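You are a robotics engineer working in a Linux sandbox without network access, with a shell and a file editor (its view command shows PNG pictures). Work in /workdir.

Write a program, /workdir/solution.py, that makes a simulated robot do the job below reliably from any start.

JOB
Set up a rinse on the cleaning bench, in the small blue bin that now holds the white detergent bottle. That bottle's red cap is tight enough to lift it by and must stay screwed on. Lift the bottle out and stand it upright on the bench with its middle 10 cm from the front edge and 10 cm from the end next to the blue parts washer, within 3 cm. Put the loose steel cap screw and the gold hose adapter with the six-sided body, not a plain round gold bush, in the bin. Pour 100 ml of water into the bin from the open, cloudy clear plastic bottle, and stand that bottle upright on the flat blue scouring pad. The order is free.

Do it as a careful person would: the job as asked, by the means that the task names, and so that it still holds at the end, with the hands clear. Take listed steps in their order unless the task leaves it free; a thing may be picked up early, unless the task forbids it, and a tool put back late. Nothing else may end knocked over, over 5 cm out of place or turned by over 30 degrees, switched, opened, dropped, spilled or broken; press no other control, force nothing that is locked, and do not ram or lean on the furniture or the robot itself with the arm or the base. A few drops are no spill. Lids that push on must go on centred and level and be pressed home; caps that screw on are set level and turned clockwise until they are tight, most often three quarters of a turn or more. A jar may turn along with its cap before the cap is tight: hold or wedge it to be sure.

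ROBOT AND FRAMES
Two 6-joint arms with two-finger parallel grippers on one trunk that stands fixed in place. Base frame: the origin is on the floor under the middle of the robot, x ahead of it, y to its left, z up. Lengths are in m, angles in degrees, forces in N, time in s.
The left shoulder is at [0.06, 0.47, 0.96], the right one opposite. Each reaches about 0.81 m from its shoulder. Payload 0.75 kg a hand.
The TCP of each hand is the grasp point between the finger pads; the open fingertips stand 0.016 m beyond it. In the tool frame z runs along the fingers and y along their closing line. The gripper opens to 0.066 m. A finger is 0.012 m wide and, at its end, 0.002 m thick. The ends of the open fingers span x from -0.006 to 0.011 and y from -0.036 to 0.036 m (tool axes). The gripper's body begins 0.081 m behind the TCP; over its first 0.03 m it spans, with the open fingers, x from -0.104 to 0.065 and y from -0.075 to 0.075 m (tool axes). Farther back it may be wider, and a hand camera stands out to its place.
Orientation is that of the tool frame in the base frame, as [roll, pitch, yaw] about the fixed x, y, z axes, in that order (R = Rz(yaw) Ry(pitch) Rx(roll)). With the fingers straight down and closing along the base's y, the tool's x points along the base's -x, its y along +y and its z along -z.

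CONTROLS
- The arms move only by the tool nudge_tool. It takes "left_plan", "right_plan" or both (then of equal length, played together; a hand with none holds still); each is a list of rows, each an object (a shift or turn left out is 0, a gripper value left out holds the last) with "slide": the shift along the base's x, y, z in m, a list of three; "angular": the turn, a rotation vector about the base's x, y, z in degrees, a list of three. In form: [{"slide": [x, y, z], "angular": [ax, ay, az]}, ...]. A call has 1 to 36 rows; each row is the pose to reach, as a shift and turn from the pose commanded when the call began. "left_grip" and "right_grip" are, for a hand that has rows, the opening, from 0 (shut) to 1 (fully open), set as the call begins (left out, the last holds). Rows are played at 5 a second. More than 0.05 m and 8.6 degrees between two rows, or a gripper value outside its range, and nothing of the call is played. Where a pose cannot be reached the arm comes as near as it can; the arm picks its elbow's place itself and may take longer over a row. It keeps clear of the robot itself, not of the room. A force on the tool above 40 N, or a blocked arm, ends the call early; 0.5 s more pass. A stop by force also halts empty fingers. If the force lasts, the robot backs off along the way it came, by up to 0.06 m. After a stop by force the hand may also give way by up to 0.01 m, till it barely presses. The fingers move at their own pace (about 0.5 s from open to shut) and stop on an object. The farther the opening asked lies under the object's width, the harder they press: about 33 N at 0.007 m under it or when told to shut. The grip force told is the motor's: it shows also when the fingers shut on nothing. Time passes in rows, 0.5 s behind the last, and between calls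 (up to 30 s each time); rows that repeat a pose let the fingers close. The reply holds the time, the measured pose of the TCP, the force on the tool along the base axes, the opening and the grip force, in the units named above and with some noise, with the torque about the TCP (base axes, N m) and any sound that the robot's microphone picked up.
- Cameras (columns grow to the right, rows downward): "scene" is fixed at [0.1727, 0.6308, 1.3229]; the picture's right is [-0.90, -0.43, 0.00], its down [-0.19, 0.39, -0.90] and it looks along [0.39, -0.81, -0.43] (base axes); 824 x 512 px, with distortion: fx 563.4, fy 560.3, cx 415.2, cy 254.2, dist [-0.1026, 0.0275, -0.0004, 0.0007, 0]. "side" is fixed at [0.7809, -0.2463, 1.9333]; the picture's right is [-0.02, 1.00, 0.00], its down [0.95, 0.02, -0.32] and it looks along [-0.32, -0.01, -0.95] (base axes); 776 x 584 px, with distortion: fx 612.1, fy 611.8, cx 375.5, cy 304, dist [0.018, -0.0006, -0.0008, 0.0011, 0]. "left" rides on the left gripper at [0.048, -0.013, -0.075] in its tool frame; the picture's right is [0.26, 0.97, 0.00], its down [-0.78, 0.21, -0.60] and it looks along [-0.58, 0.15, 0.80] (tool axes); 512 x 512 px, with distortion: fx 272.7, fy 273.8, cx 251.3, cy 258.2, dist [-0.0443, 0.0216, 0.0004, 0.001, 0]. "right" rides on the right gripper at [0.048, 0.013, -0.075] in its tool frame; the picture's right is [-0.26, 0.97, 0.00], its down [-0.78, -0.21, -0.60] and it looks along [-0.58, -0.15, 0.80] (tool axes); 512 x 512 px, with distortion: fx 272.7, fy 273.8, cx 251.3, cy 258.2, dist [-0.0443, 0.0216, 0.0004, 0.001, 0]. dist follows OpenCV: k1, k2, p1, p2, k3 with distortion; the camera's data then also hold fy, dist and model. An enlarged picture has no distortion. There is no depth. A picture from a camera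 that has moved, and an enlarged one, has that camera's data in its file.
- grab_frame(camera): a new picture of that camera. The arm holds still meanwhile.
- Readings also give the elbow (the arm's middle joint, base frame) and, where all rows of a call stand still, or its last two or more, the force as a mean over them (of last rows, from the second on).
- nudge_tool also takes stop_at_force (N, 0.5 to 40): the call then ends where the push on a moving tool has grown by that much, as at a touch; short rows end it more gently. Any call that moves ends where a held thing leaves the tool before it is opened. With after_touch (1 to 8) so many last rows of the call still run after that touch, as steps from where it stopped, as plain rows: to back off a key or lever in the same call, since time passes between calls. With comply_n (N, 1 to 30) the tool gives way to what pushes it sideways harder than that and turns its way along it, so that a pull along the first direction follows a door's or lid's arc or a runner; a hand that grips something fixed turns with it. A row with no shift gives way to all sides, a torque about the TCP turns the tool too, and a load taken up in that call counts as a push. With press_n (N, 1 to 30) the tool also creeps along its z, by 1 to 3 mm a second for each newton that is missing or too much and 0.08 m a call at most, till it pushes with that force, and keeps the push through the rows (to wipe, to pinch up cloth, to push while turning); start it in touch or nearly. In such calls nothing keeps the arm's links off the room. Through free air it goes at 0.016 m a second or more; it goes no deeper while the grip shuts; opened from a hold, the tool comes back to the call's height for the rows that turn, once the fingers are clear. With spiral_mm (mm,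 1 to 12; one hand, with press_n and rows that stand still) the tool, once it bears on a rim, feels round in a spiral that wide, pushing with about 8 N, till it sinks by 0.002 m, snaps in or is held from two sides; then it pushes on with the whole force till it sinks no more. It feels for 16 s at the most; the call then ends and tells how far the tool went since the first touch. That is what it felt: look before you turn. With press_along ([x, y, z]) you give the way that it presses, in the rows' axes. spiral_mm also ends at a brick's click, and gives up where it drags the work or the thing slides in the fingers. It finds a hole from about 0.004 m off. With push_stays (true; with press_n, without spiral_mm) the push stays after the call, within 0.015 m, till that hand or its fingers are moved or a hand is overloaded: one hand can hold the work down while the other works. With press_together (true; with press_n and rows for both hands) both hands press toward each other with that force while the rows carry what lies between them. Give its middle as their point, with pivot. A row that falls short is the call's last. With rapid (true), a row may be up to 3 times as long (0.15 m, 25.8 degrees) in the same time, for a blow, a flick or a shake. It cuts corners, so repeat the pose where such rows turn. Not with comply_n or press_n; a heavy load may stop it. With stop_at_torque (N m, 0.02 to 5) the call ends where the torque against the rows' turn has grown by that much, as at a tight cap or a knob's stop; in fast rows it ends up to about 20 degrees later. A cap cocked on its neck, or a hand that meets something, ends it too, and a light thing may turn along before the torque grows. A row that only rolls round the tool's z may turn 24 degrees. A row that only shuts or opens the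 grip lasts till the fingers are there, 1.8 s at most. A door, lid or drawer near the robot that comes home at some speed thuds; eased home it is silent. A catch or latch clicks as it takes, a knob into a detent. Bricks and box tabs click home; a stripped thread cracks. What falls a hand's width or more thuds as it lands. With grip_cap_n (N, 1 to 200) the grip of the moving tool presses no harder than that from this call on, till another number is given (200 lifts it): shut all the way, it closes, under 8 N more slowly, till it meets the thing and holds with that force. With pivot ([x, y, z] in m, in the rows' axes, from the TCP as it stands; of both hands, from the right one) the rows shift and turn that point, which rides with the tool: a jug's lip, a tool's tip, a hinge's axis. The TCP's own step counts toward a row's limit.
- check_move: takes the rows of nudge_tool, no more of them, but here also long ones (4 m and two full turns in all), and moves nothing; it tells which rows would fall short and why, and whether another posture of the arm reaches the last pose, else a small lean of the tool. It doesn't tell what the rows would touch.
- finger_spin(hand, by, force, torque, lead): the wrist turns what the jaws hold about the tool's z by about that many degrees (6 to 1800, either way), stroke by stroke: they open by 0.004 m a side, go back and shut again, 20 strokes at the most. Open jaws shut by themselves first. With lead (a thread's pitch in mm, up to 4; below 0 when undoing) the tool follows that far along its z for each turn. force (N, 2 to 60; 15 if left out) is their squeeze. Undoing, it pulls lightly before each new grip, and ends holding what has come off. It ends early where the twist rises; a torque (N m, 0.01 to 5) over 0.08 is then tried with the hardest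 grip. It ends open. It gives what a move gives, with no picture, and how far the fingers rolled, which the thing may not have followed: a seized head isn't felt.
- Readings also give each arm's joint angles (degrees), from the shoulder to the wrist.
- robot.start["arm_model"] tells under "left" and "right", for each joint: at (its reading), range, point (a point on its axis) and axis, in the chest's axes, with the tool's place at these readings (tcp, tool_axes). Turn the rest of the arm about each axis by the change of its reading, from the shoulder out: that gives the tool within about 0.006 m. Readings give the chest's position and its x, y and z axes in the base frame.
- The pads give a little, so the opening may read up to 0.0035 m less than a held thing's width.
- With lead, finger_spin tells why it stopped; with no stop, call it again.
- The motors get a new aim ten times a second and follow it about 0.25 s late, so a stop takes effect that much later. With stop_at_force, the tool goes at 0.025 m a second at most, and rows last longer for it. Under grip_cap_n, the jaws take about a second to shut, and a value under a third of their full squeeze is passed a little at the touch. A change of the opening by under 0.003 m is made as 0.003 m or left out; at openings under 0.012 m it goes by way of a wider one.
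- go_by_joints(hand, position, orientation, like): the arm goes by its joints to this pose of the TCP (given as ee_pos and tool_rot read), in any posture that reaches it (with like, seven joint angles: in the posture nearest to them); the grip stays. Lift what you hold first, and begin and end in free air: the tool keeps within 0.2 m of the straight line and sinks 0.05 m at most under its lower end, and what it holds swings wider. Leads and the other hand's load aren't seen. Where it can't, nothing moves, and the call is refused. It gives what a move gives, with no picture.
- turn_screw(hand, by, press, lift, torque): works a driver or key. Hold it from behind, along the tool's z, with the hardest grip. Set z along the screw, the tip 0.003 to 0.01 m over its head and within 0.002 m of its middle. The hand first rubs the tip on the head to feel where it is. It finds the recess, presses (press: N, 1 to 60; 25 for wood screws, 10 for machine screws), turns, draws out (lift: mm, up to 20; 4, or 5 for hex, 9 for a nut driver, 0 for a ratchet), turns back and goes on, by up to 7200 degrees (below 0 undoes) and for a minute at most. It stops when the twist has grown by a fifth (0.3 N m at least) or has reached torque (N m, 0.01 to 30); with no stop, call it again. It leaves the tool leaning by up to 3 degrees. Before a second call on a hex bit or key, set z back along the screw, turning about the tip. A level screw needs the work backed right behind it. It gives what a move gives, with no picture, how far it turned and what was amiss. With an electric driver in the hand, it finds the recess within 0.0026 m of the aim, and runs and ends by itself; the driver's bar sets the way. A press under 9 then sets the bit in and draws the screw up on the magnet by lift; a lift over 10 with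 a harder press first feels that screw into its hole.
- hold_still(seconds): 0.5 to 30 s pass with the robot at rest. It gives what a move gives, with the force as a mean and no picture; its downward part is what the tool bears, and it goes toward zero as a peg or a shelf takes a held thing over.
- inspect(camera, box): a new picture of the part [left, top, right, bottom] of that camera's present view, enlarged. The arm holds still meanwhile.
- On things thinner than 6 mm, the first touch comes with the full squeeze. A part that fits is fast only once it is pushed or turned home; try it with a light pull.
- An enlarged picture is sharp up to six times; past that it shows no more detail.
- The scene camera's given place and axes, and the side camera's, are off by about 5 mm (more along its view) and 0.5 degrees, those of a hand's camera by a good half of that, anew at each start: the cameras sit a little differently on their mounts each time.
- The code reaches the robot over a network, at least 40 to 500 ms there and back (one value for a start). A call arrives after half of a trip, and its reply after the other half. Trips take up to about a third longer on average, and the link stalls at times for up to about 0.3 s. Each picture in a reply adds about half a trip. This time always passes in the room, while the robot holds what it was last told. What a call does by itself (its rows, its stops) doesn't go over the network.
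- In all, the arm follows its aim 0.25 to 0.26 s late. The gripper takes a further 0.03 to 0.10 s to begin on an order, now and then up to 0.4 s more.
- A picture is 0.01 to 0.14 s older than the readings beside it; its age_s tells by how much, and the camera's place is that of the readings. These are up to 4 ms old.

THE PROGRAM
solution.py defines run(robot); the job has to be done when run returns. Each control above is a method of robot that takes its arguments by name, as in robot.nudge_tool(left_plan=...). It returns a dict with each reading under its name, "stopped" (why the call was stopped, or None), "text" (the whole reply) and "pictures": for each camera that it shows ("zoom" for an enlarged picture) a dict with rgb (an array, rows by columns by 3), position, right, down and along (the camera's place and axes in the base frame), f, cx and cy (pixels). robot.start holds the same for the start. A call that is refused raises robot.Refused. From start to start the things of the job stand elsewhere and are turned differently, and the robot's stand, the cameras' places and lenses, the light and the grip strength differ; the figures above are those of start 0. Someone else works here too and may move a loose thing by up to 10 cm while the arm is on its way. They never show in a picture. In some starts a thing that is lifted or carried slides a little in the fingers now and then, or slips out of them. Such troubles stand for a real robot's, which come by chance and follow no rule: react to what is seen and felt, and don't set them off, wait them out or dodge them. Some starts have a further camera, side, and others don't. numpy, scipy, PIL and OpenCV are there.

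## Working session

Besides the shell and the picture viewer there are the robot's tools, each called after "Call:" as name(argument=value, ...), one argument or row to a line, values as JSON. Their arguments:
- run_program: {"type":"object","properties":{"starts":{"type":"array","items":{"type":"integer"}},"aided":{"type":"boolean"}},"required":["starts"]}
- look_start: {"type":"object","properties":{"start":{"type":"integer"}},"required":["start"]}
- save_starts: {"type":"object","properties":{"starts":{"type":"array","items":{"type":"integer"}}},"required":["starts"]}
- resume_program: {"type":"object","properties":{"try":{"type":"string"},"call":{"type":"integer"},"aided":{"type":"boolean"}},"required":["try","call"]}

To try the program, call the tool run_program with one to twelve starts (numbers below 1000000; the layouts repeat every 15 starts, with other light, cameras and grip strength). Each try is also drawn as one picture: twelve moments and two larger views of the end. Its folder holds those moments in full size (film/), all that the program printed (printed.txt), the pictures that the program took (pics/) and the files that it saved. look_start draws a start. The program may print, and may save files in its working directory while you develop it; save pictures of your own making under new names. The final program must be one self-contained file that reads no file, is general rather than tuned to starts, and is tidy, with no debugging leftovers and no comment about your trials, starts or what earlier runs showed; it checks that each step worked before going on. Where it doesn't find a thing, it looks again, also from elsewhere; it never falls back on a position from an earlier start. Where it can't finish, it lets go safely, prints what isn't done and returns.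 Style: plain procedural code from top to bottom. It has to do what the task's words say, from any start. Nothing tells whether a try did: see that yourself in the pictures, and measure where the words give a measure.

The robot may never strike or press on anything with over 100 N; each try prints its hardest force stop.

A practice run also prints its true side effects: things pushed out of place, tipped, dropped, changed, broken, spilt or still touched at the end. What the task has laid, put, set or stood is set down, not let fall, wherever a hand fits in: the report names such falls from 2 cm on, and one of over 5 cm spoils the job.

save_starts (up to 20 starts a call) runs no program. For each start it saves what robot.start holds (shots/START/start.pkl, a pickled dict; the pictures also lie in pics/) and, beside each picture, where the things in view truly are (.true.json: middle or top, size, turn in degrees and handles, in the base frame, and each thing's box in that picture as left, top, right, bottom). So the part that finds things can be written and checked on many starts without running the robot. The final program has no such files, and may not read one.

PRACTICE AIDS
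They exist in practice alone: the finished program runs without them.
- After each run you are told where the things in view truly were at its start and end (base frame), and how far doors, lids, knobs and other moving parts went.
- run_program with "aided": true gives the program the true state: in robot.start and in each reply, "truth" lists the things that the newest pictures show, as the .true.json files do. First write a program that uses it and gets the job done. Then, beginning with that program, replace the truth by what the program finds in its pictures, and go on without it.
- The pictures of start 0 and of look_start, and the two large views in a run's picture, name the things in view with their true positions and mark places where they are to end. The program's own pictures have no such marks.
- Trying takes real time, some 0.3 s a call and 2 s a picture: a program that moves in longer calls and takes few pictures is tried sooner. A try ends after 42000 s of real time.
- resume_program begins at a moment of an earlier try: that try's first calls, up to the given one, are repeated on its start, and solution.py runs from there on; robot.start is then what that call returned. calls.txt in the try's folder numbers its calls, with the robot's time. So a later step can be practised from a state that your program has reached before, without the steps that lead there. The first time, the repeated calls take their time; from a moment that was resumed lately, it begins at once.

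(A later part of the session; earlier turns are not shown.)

Call:
run_program(
  starts=[116,117,118,119,120,121,122,123,124,125,126,127],
)

```text
start 116: the program ran to its end; ended at 642 s after 293 calls; force stops 0; side effects: none; picture: runs/034_start116/film.png
truly, at the start (base frame, m): detergent bottle middle [0.5, -0.17, 0.918], turned 90.0 degrees; cleaning bench top top [0.46, 0.0, 0.82], turned -90.0 degrees; hose adapter middle [0.356, 0.009, 0.839], turned 123.0 degrees; parts bin middle [0.5, -0.17, 0.85], turned 90.0 degrees; kit screw middle [0.363, -0.069, 0.829], turned 122.0 degrees; catch bottle middle [0.482, 0.027, 0.891], turned -96.0 degrees; scouring pad middle [0.591, 0.061, 0.825], turned -92.0 degrees; detergent bottle cap middle [0.5, -0.17, 1.021], turned 90.0 degrees; ultrasonic bath power switch middle [0.357, -0.3, 0.88], turned to -0.0 degrees (shut 0.0, open 90.0); ultrasonic bath time dial middle [0.357, -0.39, 0.88], turned to -0.0 degrees (shut 0.0, open 120.0); ultrasonic bath start button middle [0.359, -0.46, 0.868], slid to -0.0 (shut 0.0, open 0.004); cleaning bench clean rag drawer middle [0.448, -0.35, 0.696], slid to -0.0 (shut 0.0, open 0.336)
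truly, at the end (base frame, m): detergent bottle middle [0.389, 0.104, 0.915], turned 129.0 degrees; cleaning bench top top [0.46, 0.0, 0.82], turned -90.0 degrees; hose adapter middle [0.487, -0.165, 0.842], turned -121.0 degrees; parts bin middle [0.5, -0.17, 0.85], turned 90.0 degrees; kit screw middle [0.513, -0.158, 0.831], turned 80.0 degrees; catch bottle middle [0.594, 0.064, 0.9], turned 176.0 degrees; scouring pad middle [0.591, 0.061, 0.825], turned -93.0 degrees; ultrasonic bath time dial middle [0.357, -0.39, 0.88], turned to -0.0 degrees (shut 0.0, open 120.0); ultrasonic bath power switch middle [0.357, -0.3, 0.88], turned to -0.0 degrees (shut 0.0, open 90.0); ultrasonic bath start button middle [0.359, -0.46, 0.868], slid to -0.0 (shut 0.0, open 0.004); detergent bottle cap middle [0.389, 0.104, 1.018], turned 129.0 degrees
truly, parts that move: ultrasonic bath power switch turns from 0 (shut) to 90 (open) degrees: -0 at the start, -0 to -0 on the way, -0 at the end; ultrasonic bath time dial turns from 0 (shut) to 120 (open) degrees: -0 at the start, -0 to -0 on the way, -0 at the end; ultrasonic bath start button slides from 0 (shut) to 4 (open) mm: -0 at the start, -0 to -0 on the way, -0 at the end; cleaning bench clean rag drawer slides from 0 (shut) to 336 (open) mm: -0 at the start, -0 to -0 on the way, -0 at the end
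Stopped because the water bottle has slid in the fingers.
The bottle's level shows 99 ml poured.

start 117: the program ran to its end; ended at 484 s after 246 calls; force stops 0; side effects: none; picture: runs/034_start117/film.png
truly, at the start (base frame, m): detergent bottle middle [0.544, -0.13, 0.918], turned 90.0 degrees; cleaning bench top top [0.46, 0.0, 0.82], turned -90.0 degrees; hose adapter middle [0.404, -0.107, 0.839], turned 162.0 degrees; parts bin middle [0.544, -0.13, 0.85], turned 90.0 degrees; kit screw middle [0.316, -0.141, 0.829], turned -114.0 degrees; catch bottle middle [0.504, 0.0, 0.891], turned 90.0 degrees; scouring pad middle [0.624, 0.09, 0.825], turned 180.0 degrees; ultrasonic bath power switch middle [0.357, -0.3, 0.88], turned to -0.0 degrees (shut 0.0, open 90.0); detergent bottle cap middle [0.544, -0.13, 1.021], turned 90.0 degrees; ultrasonic bath time dial middle [0.357, -0.39, 0.88], turned to -0.0 degrees (shut 0.0, open 120.0); ultrasonic bath start button middle [0.359, -0.46, 0.868], slid to -0.0 (shut 0.0, open 0.004)
truly, at the end (base frame, m): detergent bottle middle [0.388, 0.106, 0.915], turned 121.0 degrees; cleaning bench top top [0.46, 0.0, 0.82], turned -90.0 degrees; hose adapter middle [0.501, -0.132, 0.842], turned 176.0 degrees; parts bin middle [0.543, -0.131, 0.85], turned 90.0 degrees; kit screw middle [0.555, -0.126, 0.832], turned 124.0 degrees; catch bottle middle [0.626, 0.092, 0.9], turned 99.0 degrees; scouring pad middle [0.624, 0.09, 0.825], turned 180.0 degrees; ultrasonic bath time dial middle [0.357, -0.39, 0.88], turned to -0.0 degrees (shut 0.0, open 120.0); ultrasonic bath power switch middle [0.357, -0.3, 0.88], turned to -0.0 degrees (shut 0.0, open 90.0); detergent bottle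 cap middle [0.388, 0.106, 1.018], turned 121.0 degrees; ultrasonic bath start button middle [0.359, -0.46, 0.868], slid to -0.0 (shut 0.0, open 0.004)
truly, parts that move: ultrasonic bath power switch turns from 0 (shut) to 90 (open) degrees: -0 at the start, -0 to -0 on the way, -0 at the end; ultrasonic bath time dial turns from 0 (shut) to 120 (open) degrees: -0 at the start, -0 to -0 on the way, -0 at the end; ultrasonic bath start button slides from 0 (shut) to 4 (open) mm: -0 at the start, -0 to -0 on the way, -0 at the end; cleaning bench clean rag drawer slides from 0 (shut) to 336 (open) mm: -0 at the start, -0 to -0 on the way, -0 at the end
The bottle's level shows 102 ml poured.

start 118: the program ran to its end; ended at 489 s after 241 calls; force stops 0; side effects: none; picture: runs/034_start118/film.png
truly, at the start (base frame, m): detergent bottle middle [0.5, -0.17, 0.918], turned 90.0 degrees; cleaning bench top top [0.46, 0.0, 0.82], turned -90.0 degrees; hose adapter middle [0.345, -0.048, 0.839], turned 142.0 degrees; parts bin middle [0.5, -0.17, 0.85], turned 90.0 degrees; kit screw middle [0.374, -0.127, 0.829], turned 68.0 degrees; catch bottle middle [0.473, -0.023, 0.891], turned -87.0 degrees; scouring pad middle [0.57, 0.122, 0.825], turned 114.0 degrees; detergent bottle cap middle [0.5, -0.17, 1.021], turned 90.0 degrees; ultrasonic bath power switch middle [0.357, -0.3, 0.88], turned to -0.0 degrees (shut 0.0, open 90.0); ultrasonic bath time dial middle [0.357, -0.39, 0.88], turned to -0.0 degrees (shut 0.0, open 120.0); ultrasonic bath start button middle [0.359, -0.46, 0.868], slid to -0.0 (shut 0.0, open 0.004); cleaning bench clean rag drawer middle [0.448, -0.35, 0.696], slid to -0.0 (shut 0.0, open 0.336)
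truly, at the end (base frame, m): detergent bottle middle [0.391, 0.107, 0.915], turned 128.0 degrees; cleaning bench top top [0.46, 0.0, 0.82], turned -90.0 degrees; hose adapter middle [0.479, -0.169, 0.842], turned -112.0 degrees; parts bin middle [0.5, -0.17, 0.85], turned 90.0 degrees; kit screw middle [0.524, -0.155, 0.832], turned 59.0 degrees; catch bottle middle [0.575, 0.129, 0.9], turned -131.0 degrees; scouring pad middle [0.57, 0.122, 0.825], turned 114.0 degrees; ultrasonic bath time dial middle [0.357, -0.39, 0.88], turned to -0.0 degrees (shut 0.0, open 120.0); ultrasonic bath power switch middle [0.357, -0.3, 0.88], turned to -0.0 degrees (shut 0.0, open 90.0); detergent bottle cap middle [0.391, 0.107, 1.018], turned 128.0 degrees; ultrasonic bath start button middle [0.359, -0.46, 0.868], slid to -0.0 (shut 0.0, open 0.004)
truly, parts that move: ultrasonic bath power switch turns from 0 (shut) to 90 (open) degrees: -0 at the start, -0 to -0 on the way, -0 at the end; ultrasonic bath time dial turns from 0 (shut) to 120 (open) degrees: -0 at the start, -0 to -0 on the way, -0 at the end; ultrasonic bath start button slides from 0 (shut) to 4 (open) mm: -0 at the start, -0 to -0 on the way, -0 at the end; cleaning bench clean rag drawer slides from 0 (shut) to 336 (open) mm: -0 at the start, -0 to -0 on the way, -0 at the end
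The bottle's level shows 99 ml poured.

start 119: the program ran to its end; ended at 544 s after 265 calls; force stops 0; side effects: none; picture: runs/034_start119/film.png
truly, at the start (base frame, m): detergent bottle middle [0.5, -0.116, 0.918], turned 90.0 degrees; cleaning bench top top [0.46, 0.05, 0.82], turned -90.0 degrees; hose adapter middle [0.358, -0.043, 0.839], turned -100.0 degrees; parts bin middle [0.5, -0.116, 0.85], turned 90.0 degrees; kit screw middle [0.368, -0.102, 0.829], turned -73.0 degrees; catch bottle middle [0.453, 0.027, 0.891], turned 91.0 degrees; scouring pad middle [0.59, 0.072, 0.825], turned -180.0 degrees; detergent bottle cap middle [0.5, -0.116, 1.021], turned 90.0 degrees; ultrasonic bath power switch middle [0.357, -0.25, 0.88], turned to -0.0 degrees (shut 0.0, open 90.0); ultrasonic bath time dial middle [0.357, -0.34, 0.88], turned to -0.0 degrees (shut 0.0, open 120.0); ultrasonic bath start button middle [0.359, -0.41, 0.868], slid to -0.0 (shut 0.0, open 0.004); cleaning bench clean rag drawer middle [0.448, -0.3, 0.696], slid to -0.0 (shut 0.0, open 0.336)
truly, at the end (base frame, m): detergent bottle middle [0.389, 0.153, 0.915], turned 116.0 degrees; cleaning bench top top [0.46, 0.05, 0.82], turned -90.0 degrees; hose adapter middle [0.456, -0.111, 0.842], turned -118.0 degrees; parts bin middle [0.5, -0.116, 0.85], turned 90.0 degrees; kit screw middle [0.518, -0.125, 0.832], turned -109.0 degrees; catch bottle middle [0.597, 0.076, 0.9], turned 38.0 degrees; scouring pad middle [0.59, 0.072, 0.825], turned -180.0 degrees; ultrasonic bath time dial middle [0.357, -0.34, 0.88], turned to -0.0 degrees (shut 0.0, open 120.0); detergent bottle cap middle [0.389, 0.153, 1.018], turned 116.0 degrees; ultrasonic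 bath start button middle [0.359, -0.41, 0.868], slid to -0.0 (shut 0.0, open 0.004); ultrasonic bath power switch middle [0.357, -0.25, 0.88], turned to -0.0 degrees (shut 0.0, open 90.0); drying oven power switch middle [0.477, -0.62, 0.882], turned to -0.0 degrees (shut 0.0, open 90.0)
truly, parts that move: ultrasonic bath power switch turns from 0 (shut) to 90 (open) degrees: -0 at the start, -0 to -0 on the way, -0 at the end; ultrasonic bath time dial turns from 0 (shut) to 120 (open) degrees: -0 at the start, -0 to -0 on the way, -0 at the end; ultrasonic bath start button slides from 0 (shut) to 4 (open) mm: -0 at the start, -0 to -0 on the way, -0 at the end; cleaning bench clean rag drawer slides from 0 (shut) to 336 (open) mm: -0 at the start, -0 to -0 on the way, -0 at the end; drying oven power switch turns from 0 (shut) to 90 (open) degrees: -0 at the start, -0 to -0 on the way, -0 at the end
The bottle's level shows 99 ml poured.
Stopped because the water bottle is not to be found.

start 120: the program ran to its end; ended at 769 s after 313 calls; force stops 0; side effects: none; picture: runs/034_start120/film.png
truly, at the start (base frame, m): detergent bottle middle [0.55, -0.156, 0.918], turned 90.0 degrees; cleaning bench top top [0.51, 0.0, 0.82], turned -90.0 degrees; hose adapter middle [0.413, -0.146, 0.839], turned 33.0 degrees; parts bin middle [0.55, -0.156, 0.85], turned 90.0 degrees; kit screw middle [0.363, -0.114, 0.829], turned -74.0 degrees; catch bottle middle [0.51, -0.026, 0.891], turned 90.0 degrees; scouring pad middle [0.61, 0.141, 0.825], turned 83.0 degrees; detergent bottle cap middle [0.55, -0.156, 1.021], turned 90.0 degrees; ultrasonic bath power switch middle [0.407, -0.3, 0.88], turned to -0.0 degrees (shut 0.0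, open 90.0)
truly, at the end (base frame, m): detergent bottle middle [0.445, 0.101, 0.915], turned 116.0 degrees; cleaning bench top top [0.51, 0.0, 0.82], turned -90.0 degrees; hose adapter middle [0.527, -0.155, 0.842], turned 55.0 degrees; parts bin middle [0.55, -0.156, 0.85], turned 90.0 degrees; kit screw middle [0.596, -0.172, 0.831], turned -105.0 degrees; catch bottle middle [0.616, 0.142, 0.9], turned 59.0 degrees; scouring pad middle [0.61, 0.141, 0.825], turned 83.0 degrees; ultrasonic bath time dial middle [0.407, -0.39, 0.88], turned to -0.0 degrees (shut 0.0, open 120.0); ultrasonic bath power switch middle [0.407, -0.3, 0.88], turned to -0.0 degrees (shut 0.0, open 90.0); ultrasonic bath start button middle [0.409, -0.46, 0.868], slid to -0.0 (shut 0.0, open 0.004); detergent bottle cap middle [0.445, 0.101, 1.018], turned 116.0 degrees
truly, parts that move: ultrasonic bath power switch turns from 0 (shut) to 90 (open) degrees: -0 at the start, -0 to -0 on the way, -0 at the end; ultrasonic bath time dial turns from 0 (shut) to 120 (open) degrees: -0 at the start, -0 to -0 on the way, -0 at the end; cleaning bench clean rag drawer slides from 0 (shut) to 336 (open) mm: -0 at the start, -0 to -0 on the way, -0 at the end; ultrasonic bath start button slides from 0 (shut) to 4 (open) mm: -0 at the start, -0 to -0 on the way, -0 at the end
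Stopped because the detergent does not stand at its place.
The bottle's level shows 103 ml poured.
Stopped because the water bottle is not to be found.

start 121: the program ran to its end; ended at 743 s after 313 calls; force stops 1, the hardest at 40 N; side effects: catch bottle tipped; spilled 33 ml or g; catch bottle was dropped, not set down; something was spilt; picture: runs/034_start121/film.png
truly, at the start (base frame, m): detergent bottle middle [0.634, -0.08, 0.918], turned 90.0 degrees; cleaning bench top top [0.51, 0.05, 0.82], turned -90.0 degrees; hose adapter middle [0.426, -0.047, 0.839], turned -86.0 degrees; parts bin middle [0.634, -0.08, 0.85], turned 90.0 degrees; kit screw middle [0.514, -0.03, 0.829], turned -40.0 degrees; catch bottle middle [0.581, 0.096, 0.891], turned -85.0 degrees; scouring pad middle [0.714, 0.14, 0.825], turned 180.0 degrees; ultrasonic bath power switch middle [0.407, -0.25, 0.88], turned to -0.0 degrees (shut 0.0, open 90.0); ultrasonic bath time dial middle [0.407, -0.34, 0.88], turned to -0.0 degrees (shut 0.0, open 120.0); detergent bottle cap middle [0.634, -0.08, 1.021], turned 90.0 degrees; ultrasonic bath start button middle [0.409, -0.41, 0.868], slid to -0.0 (shut 0.0, open 0.004)
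truly, at the end (base frame, m): detergent bottle middle [0.445, 0.15, 0.915], turned 115.0 degrees; cleaning bench top top [0.51, 0.05, 0.82], turned -90.0 degrees; hose adapter middle [0.681, -0.077, 0.842], turned -35.0 degrees; parts bin middle [0.636, -0.081, 0.85], turned 93.0 degrees; kit screw middle [0.631, -0.079, 0.832], turned 23.0 degrees; catch bottle middle [0.403, -0.044, 0.86], turned -15.0 degrees; scouring pad middle [0.714, 0.14, 0.825], turned 180.0 degrees; ultrasonic bath time dial middle [0.407, -0.34, 0.88], turned to -0.0 degrees (shut 0.0, open 120.0); ultrasonic bath start button middle [0.409, -0.41, 0.868], slid to -0.0 (shut 0.0, open 0.004); ultrasonic bath power switch middle [0.407, -0.25, 0.88], turned to -0.0 degrees (shut 0.0, open 90.0); detergent bottle cap middle [0.445, 0.15, 1.018], turned 115.0 degrees
truly, parts that move: ultrasonic bath power switch turns from 0 (shut) to 90 (open) degrees: -0 at the start, -0 to -0 on the way, -0 at the end; ultrasonic bath time dial turns from 0 (shut) to 120 (open) degrees: -0 at the start, -0 to -0 on the way, -0 at the end; ultrasonic bath start button slides from 0 (shut) to 4 (open) mm: -0 at the start, -0 to -0 on the way, -0 at the end; cleaning bench clean rag drawer slides from 0 (shut) to 336 (open) mm: -0 at the start, -0 to -0 on the way, -0 at the end
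The bottle's level shows 100 ml poured.
Stopped because the left hand has lost its load.
Stopped because the water bottle is not to be found.
Stopped because the water bottle is not to be found.
Stopped because the water bottle is not to be found.
Stopped because the water bottle is not to be found.
Stopped because the water bottle is not to be found.
Stopped because the water bottle is not to be found.
Stopped because the water bottle is not to be found.
Stopped because the water bottle is not to be found.
Stopped because the water bottle is not to be found.
Stopped because the water bottle is not to be found.
Stopped because the water bottle is not to be found.
Stopped because the water bottle is not to be found.
Stopped because the water bottle is not to be found.
Stopped because the water bottle is not to be found.
Not done: stand the water bottle on the pad (the water bottle is not to be found).

start 122: the program ran to its end; ended at 535 s after 251 calls; force stops 0; side effects: none; picture: runs/034_start122/film.png
truly, at the start (base frame, m): detergent bottle middle [0.47, -0.03, 0.918], turned 90.0 degrees; cleaning bench top top [0.46, 0.1, 0.82], turned -90.0 degrees; hose adapter middle [0.356, 0.06, 0.839], turned -99.0 degrees; parts bin middle [0.47, -0.03, 0.85], turned 90.0 degrees; kit screw middle [0.321, -0.03, 0.829], turned -170.0 degrees; catch bottle middle [0.43, 0.1, 0.891], turned 90.0 degrees; scouring pad middle [0.544, 0.215, 0.825], turned -174.0 degrees; drying oven door middle [0.478, -0.723, 1.09], turned to 0.5 degrees (shut 0.0, open 105.0); drying oven time dial middle [0.477, -0.67, 0.882], turned to -0.0 degrees (shut 0.0, open 120.0); drying oven start button middle [0.479, -0.805, 0.868], slid to -0.0 (shut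 0.0, open 0.004); detergent bottle cap middle [0.47, -0.03, 1.021], turned 90.0 degrees; ultrasonic bath time dial middle [0.357, -0.29, 0.88], turned to -0.0 degrees (shut 0.0, open 120.0); ultrasonic bath power switch middle [0.357, -0.2, 0.88], turned to -0.0 degrees (shut 0.0, open 90.0)
truly, at the end (base frame, m): detergent bottle middle [0.392, 0.199, 0.915], turned 102.0 degrees; cleaning bench top top [0.46, 0.1, 0.82], turned -90.0 degrees; hose adapter middle [0.505, -0.037, 0.842], turned -75.0 degrees; parts bin middle [0.47, -0.03, 0.85], turned 90.0 degrees; kit screw middle [0.479, -0.024, 0.832], turned 21.0 degrees; catch bottle middle [0.547, 0.22, 0.9], turned 36.0 degrees; scouring pad middle [0.544, 0.215, 0.825], turned -174.0 degrees; ultrasonic bath time dial middle [0.357, -0.29, 0.88], turned to -0.0 degrees (shut 0.0, open 120.0); detergent bottle cap middle [0.392, 0.199, 1.018], turned 102.0 degrees; ultrasonic bath start button middle [0.359, -0.36, 0.868], slid to -0.0 (shut 0.0, open 0.004); ultrasonic bath power switch middle [0.357, -0.2, 0.88], turned to -0.0 degrees (shut 0.0, open 90.0); drying oven power switch middle [0.477, -0.57, 0.882], turned to -0.0 degrees (shut 0.0, open 90.0); drying oven door middle [0.478, -0.723, 1.09], turned to 0.5 degrees (shut 0.0, open 105.0)
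truly, parts that move: drying oven door turns from 0 (shut) to 105 (open) degrees: 0.5 at the start, 0.5 to 0.5 on the way, 0.5 at the end; drying oven time dial turns from 0 (shut) to 120 (open) degrees: -0 at the start, -0 to -0 on the way, -0 at the end; drying oven start button slides from 0 (shut) to 4 (open) mm: -0 at the start, -0 to -0 on the way, -0 at the end; ultrasonic bath time dial turns from 0 (shut) to 120 (open) degrees: -0 at the start, -0 to -0 on the way, -0 at the end; ultrasonic bath power switch turns from 0 (shut) to 90 (open) degrees: -0 at the start, -0 to -0 on the way, -0 at the end; cleaning bench clean rag drawer slides from 0 (shut) to 336 (open) mm: -0 at the start, -0 to -0 on the way, -0 at the end; ultrasonic bath start button slides from 0 (shut) to 4 (open) mm: -0 at the start, -0 to -0 on the way, -0 at the end; drying oven power switch turns from 0 (shut) to 90 (open) degrees: -0 at the start, -0 to -0 on the way, -0 at the end
The bottle's level shows 105 ml poured.

start 123: the program ran to its end; ended at 540 s after 253 calls; force stops 0; side effects: none; picture: runs/034_start123/film.png
truly, at the start (base frame, m): detergent bottle middle [0.5, -0.109, 0.918], turned 90.0 degrees; cleaning bench top top [0.46, 0.05, 0.82], turned -90.0 degrees; hose adapter middle [0.314, 0.105, 0.839], turned -53.0 degrees; parts bin middle [0.5, -0.109, 0.85], turned 90.0 degrees; kit screw middle [0.35, -0.076, 0.829], turned 76.0 degrees; catch bottle middle [0.46, 0.021, 0.891], turned 90.0 degrees; scouring pad middle [0.571, 0.138, 0.825], turned -10.0 degrees; drying oven door middle [0.48, -0.773, 1.09], turned to -0.0 degrees (shut 0.0, open 105.0); drying oven time dial middle [0.477, -0.72, 0.882], turned to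 -0.0 degrees (shut 0.0, open 120.0); drying oven power switch middle [0.477, -0.62, 0.882], turned to -0.0 degrees (shut 0.0, open 90.0); drying oven start button middle [0.479, -0.855, 0.868], slid to -0.0 (shut 0.0, open 0.004); detergent bottle cap middle [0.5, -0.109, 1.021], turned 90.0 degrees; ultrasonic bath power switch middle [0.357, -0.25, 0.88], turned to -0.0 degrees (shut 0.0, open 90.0); ultrasonic bath time dial middle [0.357, -0.34, 0.88], turned to -0.0 degrees (shut 0.0, open 120.0)
truly, at the end (base frame, m): detergent bottle middle [0.388, 0.153, 0.915], turned 120.0 degrees; cleaning bench top top [0.46, 0.05, 0.82], turned -90.0 degrees; hose adapter middle [0.46, -0.128, 0.842], turned -76.0 degrees; parts bin middle [0.5, -0.109, 0.85], turned 90.0 degrees; kit screw middle [0.529, -0.099, 0.832], turned 65.0 degrees; catch bottle middle [0.576, 0.145, 0.9], turned 33.0 degrees; scouring pad middle [0.571, 0.138, 0.825], turned -10.0 degrees; ultrasonic bath time dial middle [0.357, -0.34, 0.88], turned to -0.0 degrees (shut 0.0, open 120.0); detergent bottle cap middle [0.388, 0.153, 1.018], turned 120.0 degrees; ultrasonic bath power switch middle [0.357, -0.25, 0.88], turned to -0.0 degrees (shut 0.0, open 90.0); ultrasonic bath start button middle [0.359, -0.41, 0.868], slid to -0.0 (shut 0.0, open 0.004); drying oven power switch middle [0.477, -0.62, 0.882], turned to -0.0 degrees (shut 0.0, open 90.0)
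truly, parts that move: drying oven door turns from 0 (shut) to 105 (open) degrees: -0 at the start, -0 to -0 on the way, -0 at the end; drying oven time dial turns from 0 (shut) to 120 (open) degrees: -0 at the start, -0 to -0 on the way, -0 at the end; drying oven power switch turns from 0 (shut) to 90 (open) degrees: -0 at the start, -0 to -0 on the way, -0 at the end; drying oven start button slides from 0 (shut) to 4 (open) mm: -0 at the start, -0 to -0 on the way, -0 at the end; ultrasonic bath power switch turns from 0 (shut) to 90 (open) degrees: -0 at the start, -0 to -0 on the way, -0 at the end; ultrasonic bath time dial turns from 0 (shut) to 120 (open) degrees: -0 at the start, -0 to -0 on the way, -0 at the end; cleaning bench clean rag drawer slides from 0 (shut) to 336 (open) mm: -0 at the start, -0 to -0 on the way, -0 at the end; ultrasonic bath start button slides from 0 (shut) to 4 (open) mm: -0 at the start, -0 to -0 on the way, -0 at the end
The bottle's level shows 97 ml poured.

start 124: the program ran to its end; ended at 606 s after 257 calls; force stops 0; side effects: none; picture: runs/034_start124/film.png
truly, at the start (base frame, m): detergent bottle middle [0.5, -0.061, 0.918], turned 90.0 degrees; cleaning bench top top [0.46, 0.1, 0.82], turned -90.0 degrees; hose adapter middle [0.311, 0.146, 0.839], turned 128.0 degrees; parts bin middle [0.5, -0.061, 0.85], turned 90.0 degrees; kit screw middle [0.361, -0.014, 0.829], turned 126.0 degrees; catch bottle middle [0.46, 0.069, 0.891], turned 90.0 degrees; scouring pad middle [0.536, 0.215, 0.825], turned -53.0 degrees; drying oven door middle [0.48, -0.723, 1.09], turned to 0.0 degrees (shut 0.0, open 105.0); drying oven time dial middle [0.477, -0.67, 0.882], turned to -0.0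 degrees (shut 0.0, open 120.0); drying oven start button middle [0.48, -0.805, 0.868], slid to -0.0 (shut 0.0, open 0.004); detergent bottle cap middle [0.5, -0.061, 1.021], turned 90.0 degrees; ultrasonic bath start button middle [0.36, -0.36, 0.868], slid to -0.0 (shut 0.0, open 0.004); ultrasonic bath time dial middle [0.357, -0.29, 0.88], turned to -0.0 degrees (shut 0.0, open 120.0); oily valve block middle [0.711, 0.154, 0.845], turned -94.0 degrees
truly, at the end (base frame, m): detergent bottle middle [0.39, 0.204, 0.915], turned 102.0 degrees; cleaning bench top top [0.46, 0.1, 0.82], turned -90.0 degrees; hose adapter middle [0.524, -0.077, 0.842], turned 134.0 degrees; parts bin middle [0.5, -0.061, 0.85], turned 90.0 degrees; kit screw middle [0.498, -0.058, 0.831], turned 57.0 degrees; catch bottle middle [0.539, 0.224, 0.9], turned 39.0 degrees; scouring pad middle [0.536, 0.215, 0.825], turned -53.0 degrees; ultrasonic bath time dial middle [0.357, -0.29, 0.88], turned to -0.0 degrees (shut 0.0, open 120.0); ultrasonic bath start button middle [0.36, -0.36, 0.868], slid to -0.0 (shut 0.0, open 0.004); detergent bottle cap middle [0.39, 0.204, 1.018], turned 102.0 degrees; ultrasonic bath power switch middle [0.357, -0.2, 0.88], turned to -0.0 degrees (shut 0.0, open 90.0); drying oven power switch middle [0.477, -0.57, 0.882], turned to -0.0 degrees (shut 0.0, open 90.0); drying oven door middle [0.48, -0.723, 1.09], turned to 0.0 degrees (shut 0.0, open 105.0)
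truly, parts that move: drying oven door turns from 0 (shut) to 105 (open) degrees: 0 at the start, 0 to 0 on the way, 0 at the end; drying oven time dial turns from 0 (shut) to 120 (open) degrees: -0 at the start, -0 to -0 on the way, -0 at the end; drying oven start button slides from 0 (shut) to 4 (open) mm: -0 at the start, -0 to -0 on the way, -0 at the end; ultrasonic bath start button slides from 0 (shut) to 4 (open) mm: -0 at the start, -0 to -0 on the way, -0 at the end; ultrasonic bath time dial turns from 0 (shut) to 120 (open) degrees: -0 at the start, -0 to -0 on the way, -0 at the end; ultrasonic bath power switch turns from 0 (shut) to 90 (open) degrees: -0 at the start, -0 to -0 on the way, -0 at the end; cleaning bench clean rag drawer slides from 0 (shut) to 336 (open) mm: -0 at the start, -0 to -0 on the way, -0 at the end; drying oven power switch turns from 0 (shut) to 90 (open) degrees: -0 at the start, -0 to -0 on the way, -0 at the end
The bottle's level shows 104 ml poured.

start 125: the program ran to its end; ended at 527 s after 252 calls; force stops 0; side effects: none; picture: runs/034_start125/film.png
truly, at the start (base frame, m): detergent bottle middle [0.5, -0.135, 0.918], turned 90.0 degrees; cleaning bench top top [0.46, 0.05, 0.82], turned -90.0 degrees; hose adapter middle [0.311, 0.052, 0.839], turned -84.0 degrees; parts bin middle [0.5, -0.135, 0.85], turned 90.0 degrees; kit screw middle [0.324, -0.09, 0.829], turned 107.0 degrees; catch bottle middle [0.46, -0.005, 0.891], turned 90.0 degrees; scouring pad middle [0.54, 0.153, 0.825], turned -86.0 degrees; drying oven door middle [0.48, -0.773, 1.09], turned to -0.0 degrees (shut 0.0, open 105.0); drying oven time dial middle [0.477, -0.72, 0.882], turned to -0.0 degrees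 (shut 0.0, open 120.0); drying oven power switch middle [0.477, -0.62, 0.882], turned to -0.0 degrees (shut 0.0, open 90.0); drying oven start button middle [0.479, -0.855, 0.868], slid to -0.0 (shut 0.0, open 0.004); detergent bottle cap middle [0.5, -0.135, 1.021], turned 90.0 degrees; ultrasonic bath start button middle [0.359, -0.41, 0.868], slid to -0.0 (shut 0.0, open 0.004); ultrasonic bath time dial middle [0.357, -0.34, 0.88], turned to -0.0 degrees (shut 0.0, open 120.0)
truly, at the end (base frame, m): detergent bottle middle [0.392, 0.154, 0.915], turned 128.0 degrees; cleaning bench top top [0.46, 0.05, 0.82], turned -90.0 degrees; hose adapter middle [0.525, -0.139, 0.842], turned -145.0 degrees; parts bin middle [0.5, -0.135, 0.85], turned 90.0 degrees; kit screw middle [0.49, -0.133, 0.832], turned 67.0 degrees; catch bottle middle [0.539, 0.153, 0.9], turned 77.0 degrees; scouring pad middle [0.54, 0.153, 0.825], turned -86.0 degrees; ultrasonic bath time dial middle [0.357, -0.34, 0.88], turned to -0.0 degrees (shut 0.0, open 120.0); ultrasonic bath power switch middle [0.357, -0.25, 0.88], turned to -0.0 degrees (shut 0.0, open 90.0); ultrasonic bath start button middle [0.359, -0.41, 0.868], slid to -0.0 (shut 0.0, open 0.004); detergent bottle cap middle [0.392, 0.154, 1.018], turned 128.0 degrees; drying oven power switch middle [0.477, -0.62, 0.882], turned to -0.0 degrees (shut 0.0, open 90.0)
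truly, parts that move: drying oven door turns from 0 (shut) to 105 (open) degrees: -0 at the start, -0 to -0 on the way, -0 at the end; drying oven time dial turns from 0 (shut) to 120 (open) degrees: -0 at the start, -0 to -0 on the way, -0 at the end; drying oven power switch turns from 0 (shut) to 90 (open) degrees: -0 at the start, -0 to -0 on the way, -0 at the end; drying oven start button slides from 0 (shut) to 4 (open) mm: -0 at the start, -0 to -0 on the way, -0 at the end; ultrasonic bath start button slides from 0 (shut) to 4 (open) mm: -0 at the start, -0 to -0 on the way, -0 at the end; ultrasonic bath time dial turns from 0 (shut) to 120 (open) degrees: -0 at the start, -0 to -0 on the way, -0 at the end; ultrasonic bath power switch turns from 0 (shut) to 90 (open) degrees: -0 at the start, -0 to -0 on the way, -0 at the end; cleaning bench clean rag drawer slides from 0 (shut) to 336 (open) mm: -0 at the start, -0 to -0 on the way, -0 at the end
The bottle's level shows 100 ml poured.

start 126: the program ran to its end; ended at 589 s after 262 calls; force stops 0; side effects: none; picture: runs/034_start126/film.png
truly, at the start (base frame, m): detergent bottle middle [0.5, -0.17, 0.918], turned 90.0 degrees; cleaning bench top top [0.46, 0.0, 0.82], turned -90.0 degrees; hose adapter middle [0.33, -0.085, 0.839], turned 123.0 degrees; parts bin middle [0.5, -0.17, 0.85], turned 90.0 degrees; kit screw middle [0.336, -0.155, 0.829], turned 65.0 degrees; catch bottle middle [0.477, -0.028, 0.891], turned 176.0 degrees; scouring pad middle [0.572, 0.144, 0.824], turned 22.0 degrees; drying oven door middle [0.479, -0.823, 1.09], turned to 0.2 degrees (shut 0.0, open 105.0); drying oven time dial middle [0.477, -0.77, 0.882], turned to -0.0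 degrees (shut 0.0, open 120.0); drying oven power switch middle [0.477, -0.67, 0.882], turned to -0.0 degrees (shut 0.0, open 90.0); drying oven start button middle [0.479, -0.905, 0.868], slid to -0.0 (shut 0.0, open 0.004); detergent bottle cap middle [0.5, -0.17, 1.021], turned 90.0 degrees
truly, at the end (base frame, m): detergent bottle middle [0.386, 0.103, 0.915], turned 129.0 degrees; cleaning bench top top [0.46, 0.0, 0.82], turned -90.0 degrees; hose adapter middle [0.461, -0.171, 0.842], turned 78.0 degrees; parts bin middle [0.5, -0.17, 0.85], turned 90.0 degrees; kit screw middle [0.528, -0.168, 0.832], turned 65.0 degrees; catch bottle middle [0.574, 0.146, 0.9], turned -164.0 degrees; scouring pad middle [0.572, 0.144, 0.825], turned 22.0 degrees; ultrasonic bath time dial middle [0.357, -0.39, 0.88], turned to -0.0 degrees (shut 0.0, open 120.0); ultrasonic bath power switch middle [0.357, -0.3, 0.88], turned to -0.0 degrees (shut 0.0, open 90.0); detergent bottle cap middle [0.386, 0.103, 1.018], turned 129.0 degrees; ultrasonic bath start button middle [0.359, -0.46, 0.868], slid to -0.0 (shut 0.0, open 0.004)
truly, parts that move: drying oven door turns from 0 (shut) to 105 (open) degrees: 0.2 at the start, 0.2 to 0.2 on the way, 0.2 at the end; drying oven time dial turns from 0 (shut) to 120 (open) degrees: -0 at the start, -0 to -0 on the way, -0 at the end; drying oven power switch turns from 0 (shut) to 90 (open) degrees: -0 at the start, -0 to -0 on the way, -0 at the end; drying oven start button slides from 0 (shut) to 4 (open) mm: -0 at the start, -0 to -0 on the way, -0 at the end; ultrasonic bath power switch turns from 0 (shut) to 90 (open) degrees: -0 at the start, -0 to -0 on the way, -0 at the end; ultrasonic bath time dial turns from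 0 (shut) to 120 (open) degrees: -0 at the start, -0 to -0 on the way, -0 at the end; ultrasonic bath start button slides from 0 (shut) to 4 (open) mm: -0 at the start, -0 to -0 on the way, -0 at the end; cleaning bench clean rag drawer slides from 0 (shut) to 336 (open) mm: -0 at the start, -0 to -0 on the way, -0 at the end
The bottle's level shows 99 ml poured.

start 127: the program ran to its end; ended at 535 s after 248 calls; force stops 0; side effects: none; picture: runs/034_start127/film.png
truly, at the start (base frame, m): detergent bottle middle [0.46, -0.08, 0.918], turned 90.0 degrees; cleaning bench top top [0.46, 0.05, 0.82], turned -90.0 degrees; hose adapter middle [0.32, 0.108, 0.839], turned 121.0 degrees; parts bin middle [0.46, -0.08, 0.85], turned 90.0 degrees; kit screw middle [0.311, -0.056, 0.829], turned 164.0 degrees; catch bottle middle [0.42, 0.05, 0.891], turned 90.0 degrees; scouring pad middle [0.556, 0.081, 0.825], turned -76.0 degrees; detergent bottle cap middle [0.46, -0.08, 1.021], turned 90.0 degrees; ultrasonic bath power switch middle [0.357, -0.25, 0.88], turned to -0.0 degrees (shut 0.0, open 90.0); ultrasonic bath time dial middle [0.357, -0.34, 0.88], turned to -0.0 degrees (shut 0.0, open 120.0)
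truly, at the end (base frame, m): detergent bottle middle [0.391, 0.151, 0.915], turned 103.0 degrees; cleaning bench top top [0.46, 0.05, 0.82], turned -90.0 degrees; hose adapter middle [0.491, -0.096, 0.842], turned 121.0 degrees; parts bin middle [0.46, -0.08, 0.85], turned 90.0 degrees; kit screw middle [0.466, -0.073, 0.832], turned 61.0 degrees; catch bottle middle [0.553, 0.094, 0.9], turned 17.0 degrees; scouring pad middle [0.556, 0.081, 0.825], turned -76.0 degrees; ultrasonic bath time dial middle [0.357, -0.34, 0.88], turned to -0.0 degrees (shut 0.0, open 120.0); ultrasonic bath start button middle [0.36, -0.41, 0.868], slid to -0.0 (shut 0.0, open 0.004); ultrasonic bath power switch middle [0.357, -0.25, 0.88], turned to -0.0 degrees (shut 0.0, open 90.0); detergent bottle cap middle [0.391, 0.151, 1.018], turned 103.0 degrees; drying oven power switch middle [0.477, -0.62, 0.882], turned to -0.0 degrees (shut 0.0, open 90.0)
truly, parts that move: ultrasonic bath power switch turns from 0 (shut) to 90 (open) degrees: -0 at the start, -0 to -0 on the way, -0 at the end; ultrasonic bath time dial turns from 0 (shut) to 120 (open) degrees: -0 at the start, -0 to -0 on the way, -0 at the end; ultrasonic bath start button slides from 0 (shut) to 4 (open) mm: -0 at the start, -0 to -0 on the way, -0 at the end; cleaning bench clean rag drawer slides from 0 (shut) to 336 (open) mm: -0 at the start, -0 to -0 on the way, -0 at the end; drying oven power switch turns from 0 (shut) to 90 (open) degrees: -0 at the start, -0 to -0 on the way, -0 at the end
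The bottle's level shows 102 ml poured.
```

```bash
cd /workdir; cmp solution.py runs/034_start127/solution.py && echo "solution.py is the file that ran"; python - <<'EOF'
import numpy as np
# start: bench top, detergent, bin, adapter, screw, water bottle, pad (true end places from the report)
E={116:((.46,0),(.389,.104),(.5,-.17),(.487,-.165),(.513,-.158),(.594,.064),(.591,.061)),
117:((.46,0),(.388,.106),(.543,-.131),(.501,-.132),(.555,-.126),(.626,.092),(.624,.09)),
118:((.46,0),(.391,.107),(.5,-.17),(.479,-.169),(.524,-.155),(.575,.129),(.57,.122)),
119:((.46,.05),(.389,.153),(.5,-.116),(.456,-.111),(.518,-.125),(.597,.076),(.59,.072)),
120:((.51,0),(.445,.101),(.55,-.156),(.527,-.155),(.596,-.172),(.616,.142),(.61,.141)),
121:((.51,.05),(.445,.15),(.636,-.081),(.681,-.077),(.631,-.079),(.403,-.044),(.714,.14)),
122:((.46,.1),(.392,.199),(.47,-.03),(.505,-.037),(.479,-.024),(.547,.22),(.544,.215)),
123:((.46,.05),(.388,.153),(.5,-.109),(.46,-.128),(.529,-.099),(.576,.145),(.571,.138)),
124:((.46,.1),(.39,.204),(.5,-.061),(.524,-.077),(.498,-.058),(.539,.224),(.536,.215)),
125:((.46,.05),(.392,.154),(.5,-.135),(.525,-.139),(.49,-.133),(.539,.153),(.54,.153)),
126:((.46,0),(.386,.103),(.5,-.17),(.461,-.171),(.528,-.168),(.574,.146),(.572,.144)),
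127:((.46,.05),(.391,.151),(.46,-.08),(.491,-.096),(.466,-.073),(.553,.094),(.556,.081))}
for s,v in E.items():
    b,d,t,a,sc,w,p=map(np.array,v); ins=lambda x:bool((abs(x-t)<[.066,.044]).all())
    print(s,'detergent off %.0f mm'%(1000*np.linalg.norm(d-b-[-.07,.1])),'adapter in',ins(a),'screw in',ins(sc),'bottle off pad middle %.0f mm'%(1000*np.linalg.norm(w-p)))
EOF
ls runs/034_start116/film; python - <<'EOF'
import cv2,glob,numpy as np
ims=[]
for s in range(116,128):
    im=cv2.imread(f'/workdir/runs/034_start{s}/film.png'); h,w=im.shape[:2]
    c=cv2.resize(im[400:600,960:1280],(480,300),interpolation=cv2.INTER_CUBIC)
    f=sorted(glob.glob(f'/workdir/runs/034_start{s}/film/*'))
    big=cv2.imread(f[-1]) if f else None
    if big is not None: c=cv2.resize(big,(480,300),interpolation=cv2.INTER_AREA)
    cv2.putText(c,str(s),(5,25),0,0.8,(0,255,255),2); ims.append(c)
cv2.imwrite('/workdir/dev/m2.png',np.vstack([np.hstack(ims[i:i+3]) for i in range(0,12,3)]))
EOF
```

```text
solution.py is the file that ran
116 detergent off 4 mm adapter in True screw in True bottle off pad middle 4 mm
117 detergent off 6 mm adapter in True screw in True bottle off pad middle 3 mm
118 detergent off 7 mm adapter in True screw in True bottle off pad middle 9 mm
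119 detergent off 3 mm adapter in True screw in True bottle off pad middle 8 mm
120 detergent off 5 mm adapter in True screw in True bottle off pad middle 6 mm
121 detergent off 5 mm adapter in True screw in True bottle off pad middle 361 mm
122 detergent off 2 mm adapter in True screw in True bottle off pad middle 6 mm
123 detergent off 4 mm adapter in True screw in True bottle off pad middle 9 mm
124 detergent off 4 mm adapter in True screw in True bottle off pad middle 9 mm
125 detergent off 4 mm adapter in True screw in True bottle off pad middle 1 mm
126 detergent off 5 mm adapter in True screw in True bottle off pad middle 3 mm
127 detergent off 1 mm adapter in True screw in True bottle off pad middle 13 mm
00_0s.png
01_28s.png
02_75s.png
03_106s.png
04_140s.png
05_181s.png
06_215s.png
07_282s.png
08_354s.png
09_441s.png
10_520s.png
11_642s.png
```

View /workdir/dev/m2.png

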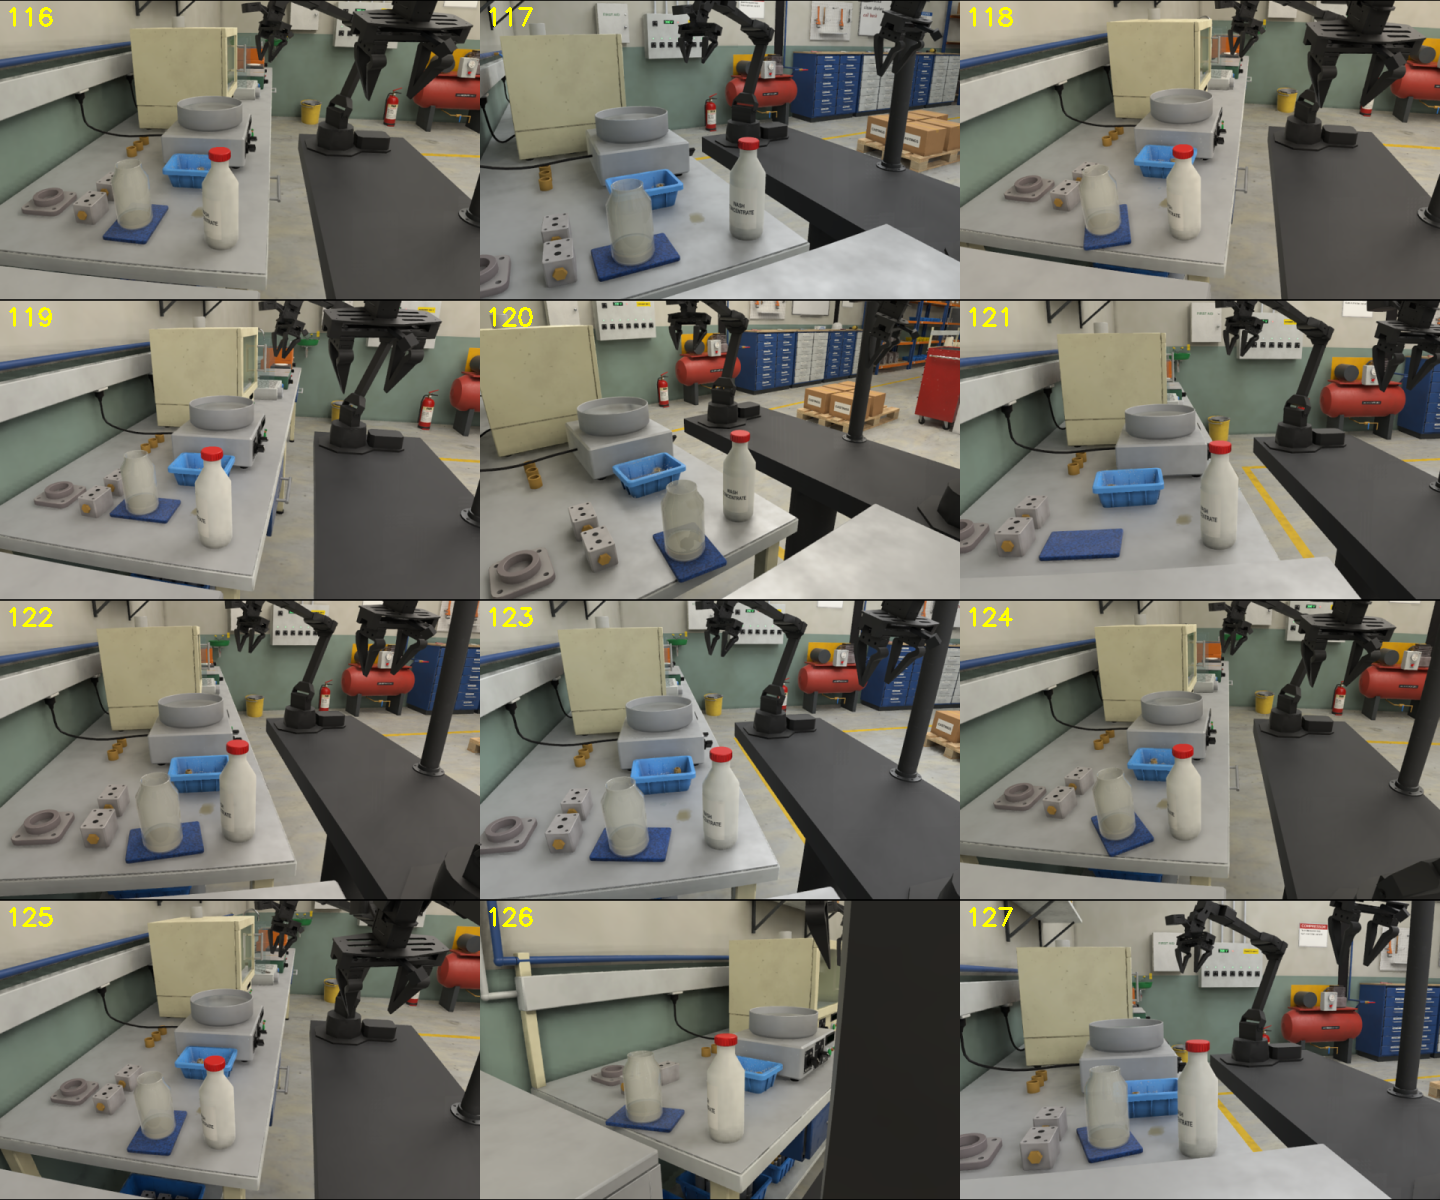

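View /workdir/runs/034_start121/film.png

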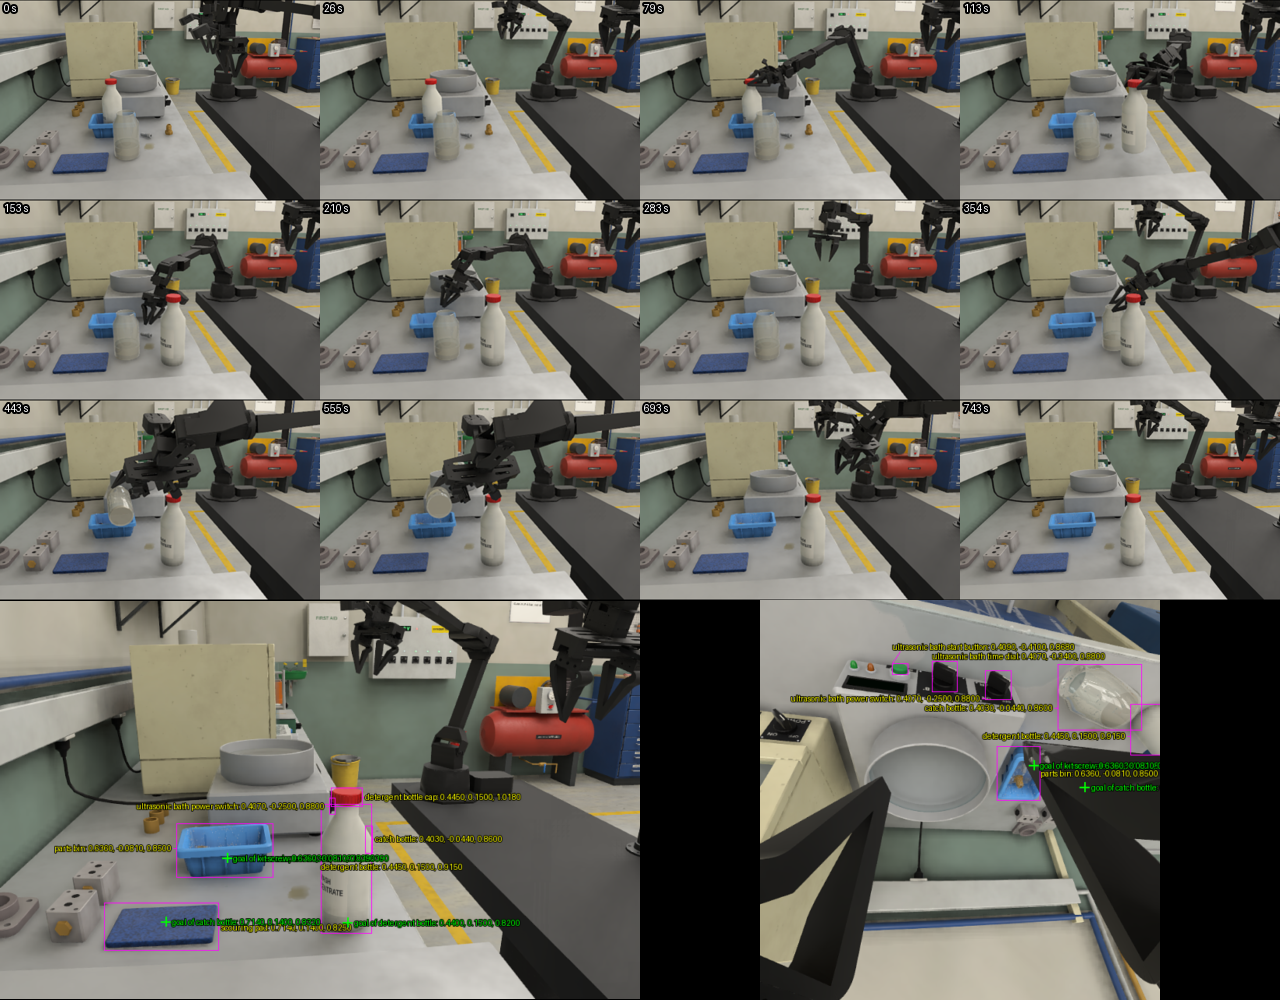

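```bash
cd /workdir && ls -la solution.py && python3 -m py_compile solution.py && echo compiles && cat src/[0-9]*.py | cmp - solution.py && echo same; wc -l solution.py; grep -nE "open\(|pickle|np\.load|imread|truth" solution.py
```

```text
-rw-r--r-- 1 agent agent 82465 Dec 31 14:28 solution.py
compiles
same
1618 solution.py
```

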